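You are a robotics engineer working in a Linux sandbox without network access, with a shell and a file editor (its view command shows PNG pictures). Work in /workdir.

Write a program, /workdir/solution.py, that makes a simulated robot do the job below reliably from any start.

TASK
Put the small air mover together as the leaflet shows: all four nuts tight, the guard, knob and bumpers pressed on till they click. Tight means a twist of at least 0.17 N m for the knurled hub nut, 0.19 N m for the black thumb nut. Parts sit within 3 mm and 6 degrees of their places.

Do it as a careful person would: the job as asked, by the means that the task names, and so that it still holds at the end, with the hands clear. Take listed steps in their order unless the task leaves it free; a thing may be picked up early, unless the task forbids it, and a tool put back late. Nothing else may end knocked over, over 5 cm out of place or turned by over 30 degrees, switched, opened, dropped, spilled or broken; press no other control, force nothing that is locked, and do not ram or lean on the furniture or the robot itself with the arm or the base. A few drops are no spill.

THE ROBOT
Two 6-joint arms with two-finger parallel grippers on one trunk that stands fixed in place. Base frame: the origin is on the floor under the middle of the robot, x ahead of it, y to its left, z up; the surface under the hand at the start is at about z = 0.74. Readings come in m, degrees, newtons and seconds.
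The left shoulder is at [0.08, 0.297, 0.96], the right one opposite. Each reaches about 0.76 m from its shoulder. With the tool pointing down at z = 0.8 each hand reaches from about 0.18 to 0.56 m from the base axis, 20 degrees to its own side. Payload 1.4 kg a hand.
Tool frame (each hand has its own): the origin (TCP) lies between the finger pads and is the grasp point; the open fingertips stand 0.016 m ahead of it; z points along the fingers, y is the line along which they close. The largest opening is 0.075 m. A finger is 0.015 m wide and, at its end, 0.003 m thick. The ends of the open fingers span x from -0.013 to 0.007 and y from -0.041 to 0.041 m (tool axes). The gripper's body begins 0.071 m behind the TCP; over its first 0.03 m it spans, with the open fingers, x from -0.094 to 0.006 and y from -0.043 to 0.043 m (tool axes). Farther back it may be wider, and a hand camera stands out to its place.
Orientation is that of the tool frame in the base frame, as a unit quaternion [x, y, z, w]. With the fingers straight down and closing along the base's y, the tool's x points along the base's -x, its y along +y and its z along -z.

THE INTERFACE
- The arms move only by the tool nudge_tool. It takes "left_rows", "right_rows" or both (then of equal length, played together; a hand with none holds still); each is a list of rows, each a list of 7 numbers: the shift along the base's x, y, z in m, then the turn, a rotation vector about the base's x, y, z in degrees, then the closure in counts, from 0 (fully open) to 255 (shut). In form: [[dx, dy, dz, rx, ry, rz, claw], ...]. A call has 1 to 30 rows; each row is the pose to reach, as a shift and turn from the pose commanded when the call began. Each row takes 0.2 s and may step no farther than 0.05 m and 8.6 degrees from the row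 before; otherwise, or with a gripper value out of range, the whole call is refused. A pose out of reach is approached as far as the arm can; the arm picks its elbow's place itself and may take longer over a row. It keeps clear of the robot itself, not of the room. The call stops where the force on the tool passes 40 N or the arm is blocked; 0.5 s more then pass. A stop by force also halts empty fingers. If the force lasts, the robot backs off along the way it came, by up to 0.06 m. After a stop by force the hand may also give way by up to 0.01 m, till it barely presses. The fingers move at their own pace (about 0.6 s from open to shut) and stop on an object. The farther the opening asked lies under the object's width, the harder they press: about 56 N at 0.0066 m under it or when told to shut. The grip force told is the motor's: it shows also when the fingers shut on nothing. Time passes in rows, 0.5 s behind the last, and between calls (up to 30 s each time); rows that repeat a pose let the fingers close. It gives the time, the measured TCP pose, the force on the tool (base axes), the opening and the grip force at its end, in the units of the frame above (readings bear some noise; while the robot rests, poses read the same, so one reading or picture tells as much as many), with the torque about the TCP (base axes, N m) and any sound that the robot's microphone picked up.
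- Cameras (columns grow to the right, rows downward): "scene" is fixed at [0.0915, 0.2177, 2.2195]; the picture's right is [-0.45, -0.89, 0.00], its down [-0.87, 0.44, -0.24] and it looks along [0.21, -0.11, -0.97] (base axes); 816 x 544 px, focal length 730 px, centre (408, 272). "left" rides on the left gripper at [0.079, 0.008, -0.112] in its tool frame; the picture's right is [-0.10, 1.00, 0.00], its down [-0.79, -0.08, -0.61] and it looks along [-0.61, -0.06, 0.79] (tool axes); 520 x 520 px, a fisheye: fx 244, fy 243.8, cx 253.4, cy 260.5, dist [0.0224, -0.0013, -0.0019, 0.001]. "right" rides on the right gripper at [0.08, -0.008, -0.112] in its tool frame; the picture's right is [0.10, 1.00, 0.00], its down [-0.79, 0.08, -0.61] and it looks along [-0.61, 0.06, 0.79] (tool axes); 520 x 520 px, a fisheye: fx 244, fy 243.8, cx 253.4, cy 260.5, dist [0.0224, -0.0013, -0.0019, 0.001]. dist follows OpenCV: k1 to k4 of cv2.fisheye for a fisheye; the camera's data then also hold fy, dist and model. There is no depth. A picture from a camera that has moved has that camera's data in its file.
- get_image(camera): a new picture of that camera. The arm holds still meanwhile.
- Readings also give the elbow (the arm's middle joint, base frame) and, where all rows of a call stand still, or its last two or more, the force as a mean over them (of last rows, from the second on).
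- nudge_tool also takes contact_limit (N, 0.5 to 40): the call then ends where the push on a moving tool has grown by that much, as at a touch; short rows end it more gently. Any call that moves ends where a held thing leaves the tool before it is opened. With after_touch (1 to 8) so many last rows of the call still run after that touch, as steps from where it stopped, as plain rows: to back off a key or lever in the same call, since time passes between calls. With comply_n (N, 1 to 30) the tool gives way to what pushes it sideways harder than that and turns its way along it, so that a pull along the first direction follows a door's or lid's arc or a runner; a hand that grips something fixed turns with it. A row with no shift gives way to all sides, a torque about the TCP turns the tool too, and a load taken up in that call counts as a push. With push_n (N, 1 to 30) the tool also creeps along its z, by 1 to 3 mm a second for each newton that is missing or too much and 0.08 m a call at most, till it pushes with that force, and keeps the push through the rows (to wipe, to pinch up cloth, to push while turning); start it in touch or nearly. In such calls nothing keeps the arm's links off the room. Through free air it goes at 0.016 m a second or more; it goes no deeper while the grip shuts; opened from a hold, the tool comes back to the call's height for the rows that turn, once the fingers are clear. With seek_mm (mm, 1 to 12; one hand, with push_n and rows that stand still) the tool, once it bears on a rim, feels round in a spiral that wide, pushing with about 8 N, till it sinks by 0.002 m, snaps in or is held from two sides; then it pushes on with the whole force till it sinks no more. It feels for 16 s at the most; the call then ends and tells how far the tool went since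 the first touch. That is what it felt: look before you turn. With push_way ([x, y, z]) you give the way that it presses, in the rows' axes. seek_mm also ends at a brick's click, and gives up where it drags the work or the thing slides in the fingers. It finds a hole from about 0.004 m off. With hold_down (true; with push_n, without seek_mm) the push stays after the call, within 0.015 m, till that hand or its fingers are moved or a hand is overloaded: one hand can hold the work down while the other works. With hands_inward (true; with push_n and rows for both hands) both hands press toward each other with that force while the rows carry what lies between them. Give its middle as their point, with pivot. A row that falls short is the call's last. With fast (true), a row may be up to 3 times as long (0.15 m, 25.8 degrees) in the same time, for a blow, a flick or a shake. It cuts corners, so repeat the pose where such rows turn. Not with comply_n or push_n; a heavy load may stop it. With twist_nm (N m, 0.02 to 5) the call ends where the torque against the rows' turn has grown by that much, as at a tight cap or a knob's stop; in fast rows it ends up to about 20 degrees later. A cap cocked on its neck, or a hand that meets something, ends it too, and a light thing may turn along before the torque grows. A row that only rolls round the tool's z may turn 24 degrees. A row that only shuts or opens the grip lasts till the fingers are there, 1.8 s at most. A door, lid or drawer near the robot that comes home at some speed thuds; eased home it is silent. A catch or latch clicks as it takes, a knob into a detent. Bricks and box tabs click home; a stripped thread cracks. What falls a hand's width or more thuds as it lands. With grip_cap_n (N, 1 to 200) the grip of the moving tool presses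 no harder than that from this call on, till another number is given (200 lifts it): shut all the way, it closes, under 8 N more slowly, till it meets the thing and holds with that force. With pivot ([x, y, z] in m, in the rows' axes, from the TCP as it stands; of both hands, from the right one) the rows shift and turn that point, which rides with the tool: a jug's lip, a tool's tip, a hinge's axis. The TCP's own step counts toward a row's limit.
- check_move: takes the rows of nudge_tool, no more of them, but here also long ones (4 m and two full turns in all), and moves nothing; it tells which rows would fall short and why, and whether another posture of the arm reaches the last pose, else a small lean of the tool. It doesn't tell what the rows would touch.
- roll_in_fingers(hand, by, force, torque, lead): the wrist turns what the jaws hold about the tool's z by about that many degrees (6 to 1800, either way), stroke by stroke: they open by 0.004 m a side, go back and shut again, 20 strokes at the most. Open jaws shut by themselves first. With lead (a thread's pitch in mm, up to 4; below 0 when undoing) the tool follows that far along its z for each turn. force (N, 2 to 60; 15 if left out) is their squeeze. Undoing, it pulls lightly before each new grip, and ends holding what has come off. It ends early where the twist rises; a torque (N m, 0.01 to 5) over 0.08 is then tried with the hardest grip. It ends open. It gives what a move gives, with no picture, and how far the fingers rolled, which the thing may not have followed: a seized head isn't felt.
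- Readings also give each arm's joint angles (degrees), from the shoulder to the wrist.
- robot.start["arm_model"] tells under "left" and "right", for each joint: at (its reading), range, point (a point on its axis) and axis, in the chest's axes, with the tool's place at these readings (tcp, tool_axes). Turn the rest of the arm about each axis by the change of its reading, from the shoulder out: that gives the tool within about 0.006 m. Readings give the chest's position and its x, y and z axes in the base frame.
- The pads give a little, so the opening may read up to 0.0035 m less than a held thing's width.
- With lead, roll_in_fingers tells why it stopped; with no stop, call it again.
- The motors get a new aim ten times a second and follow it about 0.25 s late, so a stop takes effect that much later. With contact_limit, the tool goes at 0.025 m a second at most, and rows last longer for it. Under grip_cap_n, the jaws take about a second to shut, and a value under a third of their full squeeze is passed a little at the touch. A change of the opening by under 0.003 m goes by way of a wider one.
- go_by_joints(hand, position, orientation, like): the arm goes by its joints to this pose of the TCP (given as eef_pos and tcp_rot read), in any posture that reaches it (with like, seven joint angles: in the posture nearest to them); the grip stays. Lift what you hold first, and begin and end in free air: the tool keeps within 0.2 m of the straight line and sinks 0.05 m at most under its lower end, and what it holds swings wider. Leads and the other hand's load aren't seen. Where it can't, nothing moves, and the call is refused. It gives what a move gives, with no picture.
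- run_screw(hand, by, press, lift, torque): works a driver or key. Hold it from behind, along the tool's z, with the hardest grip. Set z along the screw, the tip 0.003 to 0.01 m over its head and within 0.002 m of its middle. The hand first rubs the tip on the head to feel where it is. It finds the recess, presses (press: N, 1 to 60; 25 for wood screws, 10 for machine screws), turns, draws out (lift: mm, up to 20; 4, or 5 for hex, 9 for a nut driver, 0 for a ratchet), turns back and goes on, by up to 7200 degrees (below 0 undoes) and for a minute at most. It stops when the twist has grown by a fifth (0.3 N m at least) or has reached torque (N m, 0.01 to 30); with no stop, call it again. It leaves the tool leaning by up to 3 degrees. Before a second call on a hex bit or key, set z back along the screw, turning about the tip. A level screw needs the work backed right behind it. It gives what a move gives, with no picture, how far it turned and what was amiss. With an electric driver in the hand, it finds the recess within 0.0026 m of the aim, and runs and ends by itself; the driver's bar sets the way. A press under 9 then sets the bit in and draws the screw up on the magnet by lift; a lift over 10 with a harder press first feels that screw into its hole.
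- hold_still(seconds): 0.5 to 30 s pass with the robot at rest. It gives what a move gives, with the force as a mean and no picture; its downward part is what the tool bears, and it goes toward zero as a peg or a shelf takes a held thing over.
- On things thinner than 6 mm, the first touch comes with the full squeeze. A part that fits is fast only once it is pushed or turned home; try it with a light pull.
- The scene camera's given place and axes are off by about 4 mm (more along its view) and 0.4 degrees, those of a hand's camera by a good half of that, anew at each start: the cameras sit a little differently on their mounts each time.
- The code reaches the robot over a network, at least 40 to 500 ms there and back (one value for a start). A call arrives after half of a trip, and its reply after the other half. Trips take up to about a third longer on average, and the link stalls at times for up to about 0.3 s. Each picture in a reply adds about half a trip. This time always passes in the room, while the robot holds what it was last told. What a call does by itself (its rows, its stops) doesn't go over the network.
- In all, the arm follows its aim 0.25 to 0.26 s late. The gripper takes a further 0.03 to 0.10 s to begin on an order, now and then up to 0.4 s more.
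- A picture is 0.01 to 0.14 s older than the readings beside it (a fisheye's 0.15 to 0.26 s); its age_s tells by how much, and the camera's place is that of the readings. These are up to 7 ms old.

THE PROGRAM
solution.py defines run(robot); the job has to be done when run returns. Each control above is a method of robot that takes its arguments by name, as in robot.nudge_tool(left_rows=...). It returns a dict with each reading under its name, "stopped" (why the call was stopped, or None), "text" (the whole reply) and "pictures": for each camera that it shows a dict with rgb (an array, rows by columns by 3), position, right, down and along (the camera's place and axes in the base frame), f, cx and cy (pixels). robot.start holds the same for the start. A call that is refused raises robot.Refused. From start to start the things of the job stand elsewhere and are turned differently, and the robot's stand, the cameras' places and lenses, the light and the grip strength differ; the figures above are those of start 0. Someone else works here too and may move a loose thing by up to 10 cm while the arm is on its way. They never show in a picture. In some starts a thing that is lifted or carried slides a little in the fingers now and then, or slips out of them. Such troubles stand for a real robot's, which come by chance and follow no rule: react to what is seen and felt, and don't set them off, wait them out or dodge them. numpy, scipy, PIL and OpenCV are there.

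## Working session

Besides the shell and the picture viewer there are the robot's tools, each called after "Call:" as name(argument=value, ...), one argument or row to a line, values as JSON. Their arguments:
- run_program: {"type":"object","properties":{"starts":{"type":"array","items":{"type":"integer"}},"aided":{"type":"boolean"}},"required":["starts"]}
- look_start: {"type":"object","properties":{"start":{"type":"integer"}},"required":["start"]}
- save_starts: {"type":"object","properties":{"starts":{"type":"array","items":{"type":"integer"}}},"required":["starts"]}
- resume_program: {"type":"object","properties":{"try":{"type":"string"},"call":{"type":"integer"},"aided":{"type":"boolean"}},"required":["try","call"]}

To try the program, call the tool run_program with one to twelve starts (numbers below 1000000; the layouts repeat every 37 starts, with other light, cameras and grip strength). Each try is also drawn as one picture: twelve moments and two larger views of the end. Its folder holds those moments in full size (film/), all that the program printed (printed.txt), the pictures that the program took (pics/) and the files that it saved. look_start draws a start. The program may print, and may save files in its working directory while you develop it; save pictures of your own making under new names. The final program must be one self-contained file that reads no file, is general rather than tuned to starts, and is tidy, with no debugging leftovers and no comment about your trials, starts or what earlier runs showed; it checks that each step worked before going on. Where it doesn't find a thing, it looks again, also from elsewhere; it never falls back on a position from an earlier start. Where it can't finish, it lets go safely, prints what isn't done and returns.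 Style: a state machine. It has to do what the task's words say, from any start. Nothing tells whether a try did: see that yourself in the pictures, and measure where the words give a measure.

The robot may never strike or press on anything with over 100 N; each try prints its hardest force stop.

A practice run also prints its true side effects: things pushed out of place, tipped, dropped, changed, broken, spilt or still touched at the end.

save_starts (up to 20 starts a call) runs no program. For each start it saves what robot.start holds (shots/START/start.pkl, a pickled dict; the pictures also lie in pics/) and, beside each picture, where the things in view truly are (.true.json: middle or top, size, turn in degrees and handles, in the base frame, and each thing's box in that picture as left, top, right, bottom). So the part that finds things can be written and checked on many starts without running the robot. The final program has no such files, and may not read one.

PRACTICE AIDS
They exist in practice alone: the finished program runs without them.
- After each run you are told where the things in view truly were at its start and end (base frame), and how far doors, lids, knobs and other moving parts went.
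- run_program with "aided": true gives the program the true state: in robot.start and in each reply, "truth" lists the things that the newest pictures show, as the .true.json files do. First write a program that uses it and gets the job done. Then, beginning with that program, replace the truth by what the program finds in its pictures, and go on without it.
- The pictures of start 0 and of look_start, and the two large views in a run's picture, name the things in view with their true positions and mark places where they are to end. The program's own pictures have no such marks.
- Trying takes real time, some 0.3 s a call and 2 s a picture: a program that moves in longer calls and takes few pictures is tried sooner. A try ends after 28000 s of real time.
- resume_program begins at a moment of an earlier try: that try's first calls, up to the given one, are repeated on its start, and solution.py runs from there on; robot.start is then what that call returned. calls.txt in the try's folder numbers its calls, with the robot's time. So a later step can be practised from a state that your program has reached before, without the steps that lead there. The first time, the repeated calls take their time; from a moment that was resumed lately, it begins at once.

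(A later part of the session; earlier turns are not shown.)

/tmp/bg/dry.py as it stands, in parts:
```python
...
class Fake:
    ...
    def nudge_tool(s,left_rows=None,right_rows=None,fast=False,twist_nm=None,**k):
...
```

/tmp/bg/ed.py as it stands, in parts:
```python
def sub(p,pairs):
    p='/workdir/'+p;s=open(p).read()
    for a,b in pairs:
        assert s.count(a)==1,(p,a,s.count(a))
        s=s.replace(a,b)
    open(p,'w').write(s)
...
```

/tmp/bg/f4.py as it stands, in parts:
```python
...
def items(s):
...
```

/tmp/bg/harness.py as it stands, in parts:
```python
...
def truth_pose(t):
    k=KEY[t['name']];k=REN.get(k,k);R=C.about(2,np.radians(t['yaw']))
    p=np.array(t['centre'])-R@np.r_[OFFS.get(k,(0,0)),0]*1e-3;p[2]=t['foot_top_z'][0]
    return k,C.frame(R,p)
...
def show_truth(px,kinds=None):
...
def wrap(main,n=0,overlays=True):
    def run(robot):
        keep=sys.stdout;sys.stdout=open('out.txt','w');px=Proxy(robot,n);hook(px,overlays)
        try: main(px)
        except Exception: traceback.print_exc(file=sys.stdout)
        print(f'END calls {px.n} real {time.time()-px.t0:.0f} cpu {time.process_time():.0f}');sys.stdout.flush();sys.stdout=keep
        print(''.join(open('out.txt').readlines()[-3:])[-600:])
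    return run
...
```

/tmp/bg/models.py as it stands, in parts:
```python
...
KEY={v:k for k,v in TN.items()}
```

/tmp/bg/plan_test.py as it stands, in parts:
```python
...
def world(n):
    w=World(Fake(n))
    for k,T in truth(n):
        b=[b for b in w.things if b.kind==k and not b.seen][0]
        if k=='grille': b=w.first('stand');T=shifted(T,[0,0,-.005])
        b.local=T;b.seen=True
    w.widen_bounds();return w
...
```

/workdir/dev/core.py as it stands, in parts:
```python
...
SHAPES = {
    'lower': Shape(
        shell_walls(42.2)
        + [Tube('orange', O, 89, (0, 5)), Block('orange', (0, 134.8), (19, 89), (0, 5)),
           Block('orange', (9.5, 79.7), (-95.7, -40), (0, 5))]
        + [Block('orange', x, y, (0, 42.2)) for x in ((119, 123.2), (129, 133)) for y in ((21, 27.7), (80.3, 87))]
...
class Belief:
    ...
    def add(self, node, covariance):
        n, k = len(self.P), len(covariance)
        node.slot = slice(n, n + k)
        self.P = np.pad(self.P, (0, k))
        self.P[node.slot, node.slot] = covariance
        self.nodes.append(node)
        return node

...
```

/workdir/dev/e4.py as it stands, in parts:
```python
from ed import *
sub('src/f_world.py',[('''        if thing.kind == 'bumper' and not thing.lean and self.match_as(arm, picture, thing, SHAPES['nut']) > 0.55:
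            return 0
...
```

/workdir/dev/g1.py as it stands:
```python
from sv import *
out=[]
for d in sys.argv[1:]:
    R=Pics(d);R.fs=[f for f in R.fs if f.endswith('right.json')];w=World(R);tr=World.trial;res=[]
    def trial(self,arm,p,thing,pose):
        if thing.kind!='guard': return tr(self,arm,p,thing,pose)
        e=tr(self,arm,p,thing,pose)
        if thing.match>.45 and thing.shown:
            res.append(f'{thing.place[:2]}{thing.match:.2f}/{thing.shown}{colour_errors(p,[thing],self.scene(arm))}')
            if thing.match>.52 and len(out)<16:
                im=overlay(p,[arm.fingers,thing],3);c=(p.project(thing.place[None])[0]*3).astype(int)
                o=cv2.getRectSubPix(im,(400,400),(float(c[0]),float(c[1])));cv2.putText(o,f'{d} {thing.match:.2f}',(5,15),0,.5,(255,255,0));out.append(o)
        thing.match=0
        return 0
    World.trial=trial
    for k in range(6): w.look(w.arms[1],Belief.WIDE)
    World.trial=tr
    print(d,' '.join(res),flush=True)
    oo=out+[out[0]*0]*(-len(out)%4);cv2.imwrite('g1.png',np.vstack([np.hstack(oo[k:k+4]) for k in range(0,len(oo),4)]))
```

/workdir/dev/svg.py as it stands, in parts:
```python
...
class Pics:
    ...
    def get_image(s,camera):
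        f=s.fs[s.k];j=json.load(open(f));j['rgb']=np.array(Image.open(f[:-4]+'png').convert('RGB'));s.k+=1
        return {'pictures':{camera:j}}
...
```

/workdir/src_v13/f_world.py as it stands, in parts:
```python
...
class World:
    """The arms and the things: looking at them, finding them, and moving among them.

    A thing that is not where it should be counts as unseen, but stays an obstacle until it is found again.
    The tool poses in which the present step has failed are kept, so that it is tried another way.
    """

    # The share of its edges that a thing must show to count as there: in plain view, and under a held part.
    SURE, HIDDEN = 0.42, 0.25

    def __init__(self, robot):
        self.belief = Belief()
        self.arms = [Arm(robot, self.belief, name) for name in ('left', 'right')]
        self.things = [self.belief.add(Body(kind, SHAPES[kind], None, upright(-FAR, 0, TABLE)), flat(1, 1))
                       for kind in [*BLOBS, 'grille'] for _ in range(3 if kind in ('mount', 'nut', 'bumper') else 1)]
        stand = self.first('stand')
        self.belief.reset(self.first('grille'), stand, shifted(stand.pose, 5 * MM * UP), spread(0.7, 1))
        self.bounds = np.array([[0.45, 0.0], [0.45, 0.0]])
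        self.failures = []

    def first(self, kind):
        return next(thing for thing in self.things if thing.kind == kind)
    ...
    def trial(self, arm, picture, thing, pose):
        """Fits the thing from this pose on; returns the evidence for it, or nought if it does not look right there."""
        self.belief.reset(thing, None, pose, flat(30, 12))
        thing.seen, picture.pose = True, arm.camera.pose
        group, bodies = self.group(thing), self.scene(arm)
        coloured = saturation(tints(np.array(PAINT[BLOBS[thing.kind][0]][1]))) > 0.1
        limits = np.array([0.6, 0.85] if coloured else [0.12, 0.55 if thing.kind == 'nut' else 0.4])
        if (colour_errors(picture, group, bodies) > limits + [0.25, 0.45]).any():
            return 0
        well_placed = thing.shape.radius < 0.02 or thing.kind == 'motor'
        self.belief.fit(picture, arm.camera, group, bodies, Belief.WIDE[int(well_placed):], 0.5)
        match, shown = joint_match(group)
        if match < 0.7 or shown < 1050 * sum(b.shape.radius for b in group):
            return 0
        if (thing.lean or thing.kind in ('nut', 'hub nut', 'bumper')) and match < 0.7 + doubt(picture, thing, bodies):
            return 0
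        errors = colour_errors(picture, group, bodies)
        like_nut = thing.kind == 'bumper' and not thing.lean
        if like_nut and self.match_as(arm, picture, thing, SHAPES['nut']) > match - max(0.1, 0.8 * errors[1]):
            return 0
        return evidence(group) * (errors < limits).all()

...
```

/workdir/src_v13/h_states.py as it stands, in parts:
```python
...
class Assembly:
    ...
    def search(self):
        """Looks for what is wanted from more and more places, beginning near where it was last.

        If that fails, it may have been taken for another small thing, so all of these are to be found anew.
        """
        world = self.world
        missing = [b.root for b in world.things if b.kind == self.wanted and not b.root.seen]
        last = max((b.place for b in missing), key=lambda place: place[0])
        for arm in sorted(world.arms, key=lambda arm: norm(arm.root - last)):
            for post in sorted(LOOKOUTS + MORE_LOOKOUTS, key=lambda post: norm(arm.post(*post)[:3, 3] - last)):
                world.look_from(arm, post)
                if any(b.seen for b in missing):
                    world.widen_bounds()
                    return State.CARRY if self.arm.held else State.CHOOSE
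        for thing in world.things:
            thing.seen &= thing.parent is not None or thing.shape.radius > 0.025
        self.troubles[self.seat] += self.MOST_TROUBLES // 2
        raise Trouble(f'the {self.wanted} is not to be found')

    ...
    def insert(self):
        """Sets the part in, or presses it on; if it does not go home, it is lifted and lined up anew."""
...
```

```bash
cd /workdir/dev && export OMP_NUM_THREADS=1 OPENBLAS_NUM_THREADS=1 && cat > e70.py <<'E'
from ed import sub
sub('src/f_world.py',[
("""        self.failures = []

    def first""","""        self.failures, self.elusive = [], {'guard'}

    def first"""),
("""    The tool poses in which the present step has failed are kept, so that it is tried another way.
""","""    The tool poses in which the present step has failed are kept, so that it is tried another way.
    Less is asked of elusive things: of the guard, which merges with its shadow, and of large ones sought in vain.
"""),
("""        limits = np.array([0.6, 0.85] if coloured else [0.12, 0.55 if thing.kind == 'nut' else 0.4])
""","""        elusive = thing.kind in self.elusive and thing.shape.radius > 0.025
        limits = np.array([0.6, 0.85] if coloured else [0.12, 0.55 if elusive or thing.kind == 'nut' else 0.4])
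"""),
("""        if match < 0.7 or shown <""","""        if match < (0.6 if elusive else 0.7) or shown <"""),
])
sub('src/h_states.py',[
("""        self.troubles[self.seat] += self.MOST_TROUBLES // 2
""","""        world.elusive.add(self.wanted)
        self.troubles[self.seat] += self.MOST_TROUBLES // 2
""")])
E
PYTHONPATH=. python e70.py && python build.py && python -c "
from core import *
print({k:round(v.radius,3) for k,v in SHAPES.items()})"
cat > ../solution.py <<'E'
import sys;sys.path.insert(0,'/workdir/dev')
from harness import *
def main(px):
    claw=round(255*(1-11/75))
    def rel(tag):
        px.get_image(camera='left')
        d={truth_pose(t)[0]:t for t in px.truth if t['name'] in KEY}
        n,i=d['hub nut'],d['impeller']
        v=np.r_[np.array(n['centre'])[:2]-np.array(i['centre'])[:2],n['foot_top_z'][0]-i['foot_top_z'][0]]
        print('@',tag,v*1e3,'tilt',n['tilt'],i['tilt'],n['centre'],i['centre'],'read',px.last['left_eef_pos'],px.last['left_wrist_force'])
        return v
    def go(v,n):
        px.nudge_tool(left_rows=[[*(np.array(v)*min(1,(k+1)/n)).tolist(),0,0,0,claw] for k in range(n+1)])
    rel('as left');show_truth(px)
    for k in range(3):
        go([0,0,.016],3)
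        for j in range(3):
            v=rel('hover')
            if np.abs(v[:2]).max()<.0005: break
            go([-v[0],-v[1],0],1)
        go([0,0,-.016],5);rel('down')
    go([0,0,-.005],2);rel('deeper')
run=wrap(main,191,True)
E
grep -A32 "hub nut ALIGN miss \[ 1.09" ../runs/036_start202/out.txt | grep -v look | cut -c1-170
sed -i "s/R.fs=\[f for f in R.fs if f.endswith('right.json')\];//; s/for k in range(6): w.look(w.arms\[1\],Belief.WIDE)/for k in range(12): w.look(w.arms[R.fs[R.k].endswith('right.json')],Belief.WIDE)/; s/thing.match>.45/thing.match>.5/" g1.py
nohup python g1.py $(cd ../runs; ls -d 034_start* 029_start*) > g1.txt 2>&1 &
```

```text
{'lower': np.float64(0.17), 'upper': np.float64(0.154), 'motor': np.float64(0.067), 'impeller': np.float64(0.07), 'guard': np.float64(0.058), 'mount': np.float64(0.014), 'nut': np.float64(0.017), 'hub nut': np.float64(0.016), 'bumper': np.float64(0.015), 'knob': np.float64(0.018), 'capacitor': np.float64(0.028), 'grille': np.float64(0.052), 'stand': np.float64(0.032)}
@ 167-170 t243+2 cpu1 hub nut ALIGN miss [ 1.09 -0.74 10.09] skew [0.37 0.  ] m0.83/32
  #171 t247 l 6r [  2.66   5.89 -12.56] 1d c218.0  -> [451.  62. 837.] F[-0.6 -0.3  1.2] Mz0.03 g22.8/60  
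@ DESC aside 0.0062 read z 837.0 miss [ 2.42  2.43 -1.02] TRUE (array([ 0.,  0., 32.]), 1, 1, [0.788, 0.819])
  #173 t248 l 1r [-0.58 -3.1   5.23] 1d c218.0  -> [451.3  61.7 837.4] F[-3.1  1.8 -0.9] Mz0.06 g22.8/60  
  #174 t249 l 4r [-2.77  1.63 11.53] 1d c218.0  -> [450.6  61.6 848.7] F[-3.1  1.9 -2.2] Mz0.02 g22.8/59  
  #175 t251 l 6r [  6.71   6.44 -17.17] 2d c218.0  -> [452.5  66.9 839.6] F[ 0.   0.3 14.3] Mz0.03 g22.8/59  
@ DESC aside 0.009 read z 839.6 miss [3.86 7.51 1.31] TRUE (array([ 3.,  5., 35.]), 0, 0, [0.789, 0.817])
  #177 t252 l 1r [-3.57  0.86  8.  ] 1d c218.0  -> [452.7  66.5 841.2] F[ 1.6 -0.6  3.3] Mz-0.07 g22.8/59  
  #178 t253 l 3r [-0.04  0.02  7.75] 0d c218.0  -> [452.3  68.5 845.2] F[-0.2 -1.6 -2.9] Mz-0.03 g22.8/59  
@ 170-178 t245+8 cpu0 hub nut FEEL miss [3.69 9.25 6.83] skew [0.85 0.  ] m0.83/32
  #180 t255 l 4r [ -1.48 -10.36   4.59] 2d c218.0  -> [450.3  60.6 849.8] F[ 6.  -2.6 -1.2] Mz-0.04 g22.8/59  
  #182 t256 l 2r [-2.57 -1.43  0.19] 0d c218.0  -> [447.9  58.6 849.9] F[ 6.  -2.8 -1.7] Mz-0.02 g22.8/60  
@ 178-183 t253+3 cpu1 hub nut ALIGN miss [ 0.14 -1.03 10.62] skew [0.19 0.  ] m0.82/29
  #184 t258 l 5r [ -0.39   1.93 -16.87] 1d c218.0  -> [448.1  59.8 838.9] F[1.1 0.5 2.9] Mz-0.03 g22.8/59  
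@ DESC aside 0.0 read z 838.9 miss [-0.05 -0.03 -0.57] TRUE (array([-1., -1., 33.]), 1, 0, [0.789, 0.817])
  #186 t259 l 1r [0.75 0.12 5.43] 1d c218.0  -> [448.5  59.7 839.8] F[ 5.  -3.8 -0.9] Mz-0.06 g22.8/59  
  #187 t260 l 4r [-2.73  1.66 10.45] 1d c218.0  -> [446.4  60.9 850. ] F[ 1.2 -0.5 -2.8] Mz-0.05 g22.8/59  
@ 183-187 t256+4 cpu0 hub nut INSERT miss [-1.79  1.01 10.57] skew [0.35 0.  ] m0.82/29 deeper 0.7
  #189 t262 l 2r [ 2.11 -0.96 -3.83] 1d c218.0  -> [449.8  58.5 850.2] F[-6.1  3.4 -0.2] Mz-0.02 g22.8/59  
@ 187-190 t260+2 cpu1 hub nut ALIGN miss [ 2.42 -2.04 11.82] skew [0.26 0.  ] m0.84/30
  #191 t264 l 5r [  1.73  -0.66 -14.36] 1d c218.0  -> [448.9  60.2 836.5] F[-0.5  1.2  3.4] Mz-0.02 g22.8/59  
@ DESC aside 0.0 read z 836.5 miss [ 0.81 -0.24 -2.18] TRUE (array([ 0.,  0., 30.]), 0, 0, [0.789, 0.817])
  #193 t265 l 2r [-0.    0.   -0.82] 0d c218.0  -> [448.7  59.9 836.3] F[-0.7  2.1  4.6] Mz-0.05 g22.8/59  
@ 190-194 t262+3 cpu0 hub nut INSERT miss [ 1.16 -0.49 -1.97] skew [0.55 0.  ] m0.78/31 deeper 3.1
  #195 t266 l 1r [-2.5   1.83  1.28] 1d c218.0  -> [448.3  59.6 836.7] F[2.2 0.6 5.1] Mz-0.05 g22.8/59  
  #196 t267 l 1r [0. 0. 0.] 0d c126.0 {'grip_cap_n': 200} -> [448.8  60.  836.4] F[-4.2  2.9  1. ] Mz-0.03 g37.7/0  
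  #197 t269 l 5r [ 0.78 -0.47 34.32] 0d c126.0  -> [448.9  59.7 865.8] F[-0.1  1.1 -2.1] Mz-0.05 g37.7/0  
```

Call:
resume_program(
  try="034_start202",
  call=191,
  aided=true,
)

```text
start 202: the program ran to its end; ended at 280 s after 29 calls; force stops 0; side effects: wa hub is still touched; picture: runs/037_start202/film.png
truly, at the start (base frame, m): lower fan shell middle [0.521, 0.031, 0.792], turned -89.0 degrees; rubber motor mount middle [0.43, 0.527, 0.747], turned 3.0 degrees; rubber motor mount middle [0.396, 0.396, 0.747], turned -25.0 degrees; rubber motor mount middle [0.441, 0.566, 0.747], turned -91.0 degrees; fan motor middle [0.412, -0.251, 0.771], turned -135.0 degrees; white impeller middle [0.646, -0.206, 0.754], turned 121.0 degrees; green capacitor middle [0.525, -0.304, 0.763], turned 81.0 degrees; snout grille middle [0.635, -0.335, 0.784], turned -90.0 degrees; upper fan shell middle [0.631, 0.355, 0.771], turned 83.0 degrees; knurled hub nut middle [0.357, -0.042, 0.747], turned 167.0 degrees; inlet guard middle [0.503, -0.399, 0.753], turned -177.0 degrees; yellow speed knob middle [0.482, 0.33, 0.749], turned -67.0 degrees; black thumb nut middle [0.617, 0.194, 0.748], turned 89.0 degrees; black thumb nut middle [0.477, 0.382, 0.748], turned 106.0 degrees; black thumb nut middle [0.333, 0.344, 0.748], turned 33.0 degrees; rubber bumper middle [0.481, 0.188, 0.749], turned 9.0 degrees
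truly, at the end (base frame, m): lower fan shell middle [0.434, 0.026, 0.792], turned -73.0 degrees; rubber motor mount middle [0.419, 0.084, 0.754], turned -75.0 degrees; fan motor middle [0.461, 0.058, 0.792], turned -73.0 degrees; white impeller middle [0.451, 0.055, 0.803], turned 152.0 degrees; green capacitor middle [0.525, -0.304, 0.763], turned 81.0 degrees; snout grille middle [0.635, -0.335, 0.784], turned -90.0 degrees; upper fan shell middle [0.631, 0.355, 0.771], turned 83.0 degrees; knurled hub nut middle [0.449, 0.056, 0.835], turned -116.0 degrees; inlet guard middle [0.503, -0.399, 0.753], turned -177.0 degrees; yellow speed knob middle [0.482, 0.33, 0.749], turned -67.0 degrees; black thumb nut middle [0.617, 0.194, 0.748], turned 89.0 degrees; black thumb nut middle [0.477, 0.382, 0.748], turned 106.0 degrees; black thumb nut middle [0.333, 0.344, 0.748], turned 33.0 degrees; rubber bumper middle [0.481, 0.188, 0.749], turned 9.0 degrees; rubber bumper middle [0.387, 0.194, 0.749], turned -170.0 degrees; rubber bumper middle [0.433, 0.468, 0.749], turned 91.0 degrees
  #219 t280 l 3r [ 0.  0. -5.] 0d c218  -> [450.8  58.5 838.6] F[ 0.8  1.2 21.3] Mz0.0 g22.2/59  
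@ deeper [-2.  1. 30.] tilt 90 0 [0.449, 0.056, 0.835] [0.451, 0.055, 0.803] read [0.4508, 0.0585, 0.8386] [0.8, 1.2, 21.3]
END calls 220 real 56 cpu 1
```

```bash
cd /workdir/dev; cat ../runs/037*/out.txt | cut -c1-420 | tail -50; cat g1.txt | cut -c1-300
```

```text
@ as left [-5.  1. 30.] tilt 91 0 [0.446, 0.056, 0.835] [0.451, 0.055, 0.803] read [0.4475, 0.0584, 0.8402] [0.5, 0.4, 14.1]
  TRUTH lower [450.66  54.62 740.  ] yaw -73 ; mount [-37.35 -21.69   7.  ] yaw-2 tilt0 ; mount [-1.29 41.53  7.  ] yaw6 tilt0 ; mount [ 36.02 -21.11   7.  ] yaw-111 tilt0 ; motor [-0.21  0.58 21.  ] yaw0 tilt0 ; impeller [-0.26  0.44 49.  ] yaw-135 tilt0 ; hub nut [-2.68 -4.05 79.  ] yaw-43 tilt91 ; bumper [-118.68   68.01    0.  ] yaw82 tilt0
  #193 t261 l 4r [ 0.  0. 16.] 0d c218  -> [449.2  57.9 845.7] F[ 0.1  0.1 -3.3] Mz-0.05 g22.1/60  
@ hover [-4.  0. 34.] tilt 91 0 [0.447, 0.055, 0.838] [0.451, 0.055, 0.803] read [0.4492, 0.0579, 0.8457] [0.1, 0.1, -3.3]
  #195 t262 l 2r [ 4. -0.  0.] 0d c218  -> [454.5  55.6 850.6] F[-6.3  3.6 -0.8] Mz-0.05 g22.1/59  
@ hover [ 1. -3. 40.] tilt 90 0 [0.452, 0.052, 0.844] [0.451, 0.055, 0.803] read [0.4545, 0.0556, 0.8506] [-6.3, 3.6, -0.8]
  #197 t264 l 2r [-1.  3.  0.] 0d c218  -> [453.6  58.3 849.5] F[ 2.1 -1.9  1. ] Mz0.0 g22.1/59  
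@ hover [-1. -2. 38.] tilt 90 0 [0.45, 0.053, 0.843] [0.451, 0.055, 0.803] read [0.4536, 0.0583, 0.8495] [2.1, -1.9, 1.0]
  #199 t265 l 2r [1. 2. 0.] 0d c218  -> [453.1  61.5 848. ] F[ 5.3 -2.5 -1.2] Mz0.04 g22.1/60  
  #200 t266 l 6r [  0.   0. -16.] 0d c218  -> [451.5  62.5 840. ] F[ 0.3 -0.7 13.8] Mz0.02 g22.1/59  
@ down [-3.  3. 30.] tilt 90 0 [0.448, 0.058, 0.835] [0.451, 0.055, 0.803] read [0.4515, 0.0625, 0.84] [0.3, -0.7, 13.8]
  #202 t268 l 4r [ 0.  0. 16.] 0d c218  -> [452.6  61.7 846.4] F[ 0.9 -0.5 -3.2] Mz0.01 g22.1/59  
@ hover [-2.  2. 34.] tilt 91 0 [0.449, 0.057, 0.839] [0.451, 0.055, 0.803] read [0.4526, 0.0617, 0.8464] [0.9, -0.5, -3.2]
  #204 t269 l 2r [ 2. -2.  0.] 0d c218  -> [456.7  59.5 851.1] F[-5.1  2.4 -0.3] Mz0.06 g22.1/59  
@ hover [ 2.  0. 40.] tilt 90 0 [0.453, 0.055, 0.845] [0.451, 0.055, 0.803] read [0.4567, 0.0595, 0.8511] [-5.1, 2.4, -0.3]
  #206 t270 l 2r [-2. -0.  0.] 0d c218  -> [455.4  58.9 850.5] F[ 1.4 -1.8  0.3] Mz0.0 g22.1/59  
@ hover [ 2.  0. 40.] tilt 90 0 [0.453, 0.055, 0.844] [0.451, 0.055, 0.803] read [0.4554, 0.0589, 0.8505] [1.4, -1.8, 0.3]
  #208 t271 l 2r [-2. -0.  0.] 0d c218  -> [450.8  60.7 847. ] F[ 4.9 -3.9 -0.5] Mz0.0 g22.2/59  
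  #209 t273 l 6r [  0.   0. -16.] 0d c218  -> [450.9  60.7 840. ] F[ 0.8  0.  12.6] Mz-0.01 g22.2/59  
@ down [-2.  2. 30.] tilt 90 0 [0.449, 0.057, 0.835] [0.451, 0.055, 0.803] read [0.4509, 0.0607, 0.84] [0.8, 0.0, 12.6]
  #211 t274 l 4r [ 0.  0. 16.] 0d c218  -> [451.9  59.4 846.9] F[ 4.3 -2.1 -2.1] Mz0.0 g22.2/59  
@ hover [-1.  2. 35.] tilt 90 0 [0.45, 0.057, 0.84] [0.451, 0.055, 0.803] read [0.4519, 0.0594, 0.8469] [4.3, -2.1, -2.1]
  #213 t276 l 2r [ 1. -2.  0.] 0d c218  -> [453.8  57.8 849. ] F[ 1.3 -0.1 -0.5] Mz-0.03 g22.2/59  
@ hover [ 1.  0. 38.] tilt 90 0 [0.452, 0.055, 0.842] [0.451, 0.055, 0.803] read [0.4538, 0.0578, 0.849] [1.3, -0.1, -0.5]
  #215 t277 l 2r [-1. -0.  0.] 0d c218  -> [453.6  57.7 849. ] F[ 2.1 -1.2 -1. ] Mz0.0 g22.2/59  
@ hover [ 0.  0. 38.] tilt 90 0 [0.451, 0.055, 0.842] [0.451, 0.055, 0.803] read [0.4536, 0.0577, 0.849] [2.1, -1.2, -1.0]
  #217 t278 l 6r [  0.   0. -16.] 0d c218  -> [450.3  58.6 839.6] F[ 1.   0.5 13.9] Mz0.0 g22.2/59  
@ down [-2.  1. 30.] tilt 90 0 [0.449, 0.056, 0.835] [0.451, 0.055, 0.803] read [0.4503, 0.0586, 0.8396] [1.0, 0.5, 13.9]
  #219 t280 l 3r [ 0.  0. -5.] 0d c218  -> [450.8  58.5 838.6] F[ 0.8  1.2 21.3] Mz0.0 g22.2/59  
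@ deeper [-2.  1. 30.] tilt 90 0 [0.449, 0.056, 0.835] [0.451, 0.055, 0.803] read [0.4508, 0.0585, 0.8386] [0.8, 1.2, 21.3]
END calls 220 real 56 cpu 1
029_start185 [ 0.38 -0.42]0.74/128[0.01 0.22] [ 0.38 -0.42]0.73/120[0.01 0.16]
029_start186 [ 0.39 -0.55]0.79/127[0.01 0.05]
029_start189 [ 0.46 -0.57]0.75/146[0.01 0.04] [ 0.46 -0.57]0.77/142[0.01 0.09]
029_start190 [ 0.41 -0.41]0.69/128[0.02 0.26] [ 0.41 -0.4 ]0.65/129[0.01 0.22]
029_start191 [ 0.56 -0.49]0.70/129[0.01 0.24] [ 0.56 -0.49]0.77/148[0.01 0.19] [ 0.56 -0.49]0.75/116[0.01 0.04]
029_start193 [ 0.5  -0.52]0.71/124[0.01 0.18] [ 0.5  -0.52]0.73/146[0.01 0.3 ] [ 0.5  -0.52]0.76/134[0.03 0.07]
029_start194 [ 0.42 -0.46]0.87/36[0.01 0.2 ] [ 0.42 -0.46]0.77/139[0.01 0.22] [ 0.42 -0.46]0.78/129[0.02 0.19]
029_start196 [ 0.36 -0.55]0.78/104[0.01 0.17] [ 0.36 -0.55]0.77/126[0.02 0.22]
029_start197 [ 0.56 -0.6 ]0.73/142[0.01 0.28] [ 0.56 -0.6 ]0.79/144[0.01 0.18] [ 0.56 -0.6 ]0.75/145[0.01 0.2 ]
029_start198 [ 0.5  -0.48]0.74/144[0.01 0.03] [ 0.5  -0.47]0.74/139[0.01 0.03]
029_start218 [ 0.61 -0.52]0.78/137[0.02 0.04] [ 0.6  -0.52]0.77/146[0.02 0.06]
029_start220 [ 0.39 -0.43]0.77/128[0.01 0.04] [ 0.39 -0.43]0.78/122[0.01 0.04]
034_start200 [ 0.44 -0.46]0.66/60[0.01 0.11] [ 0.44 -0.46]0.68/139[0.02 0.28] [ 0.44 -0.46]0.69/133[0.   0.17]
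034_start201 [ 0.47 -0.44]0.84/57[0.   0.11] [ 0.47 -0.44]0.69/142[0.02 0.26] [ 0.47 -0.44]0.79/138[0.01 0.06]
034_start202 [ 0.51 -0.4 ]0.81/101[0.02 0.2 ] [ 0.51 -0.4 ]0.77/142[0.   0.24] [ 0.51 -0.4 ]0.78/143[0.01 0.14]
034_start203 [ 0.48 -0.56]0.79/121[0.01 0.09] [ 0.48 -0.56]0.79/145[0.01 0.02] [ 0.48 -0.56]0.79/141[0.01 0.02]
034_start204 [ 0.5  -0.35]0.74/133[0.01 0.16] [ 0.51 -0.35]0.75/111[0.01 0.16] [ 0.51 -0.35]0.79/133[0.01 0.06] [ 0.51 -0.35]0.75/144[0.01 0.05]
034_start206 [ 0.59 -0.55]0.79/140[0.01 0.03] [ 0.59 -0.55]0.78/144[0.01 0.09] [ 0.59 -0.55]0.77/97[0.02 0.  ]
034_start210 [ 0.3  -0.55]0.77/106[0.01 0.12]
034_start212 [ 0.45 -0.54]0.78/146[0.   0.02] [ 0.45 -0.54]0.79/139[0.   0.03]
034_start213 [ 0.36 -0.45]0.60/136[0.01 0.37] [ 0.36 -0.45]0.66/102[0.02 0.25]
034_start214 [ 0.44 -0.38]0.77/147[0.02 0.18] [ 0.44 -0.37]0.82/49[0.01 0.04] [ 0.44 -0.38]0.77/132[0.01 0.13] [ 0.44 -0.38]0.78/138[0.   0.08]
034_start215 [ 0.5  -0.39]0.55/93[0.02 0.18] [ 0.51 -0.39]0.69/134[0.02 0.22] [ 0.51 -0.39]0.74/143[0.02 0.16]
034_start223 [ 0.39 -0.55]0.74/126[0.01 0.2 ] [ 0.39 -0.55]0.82/126[0.02 0.04]
```

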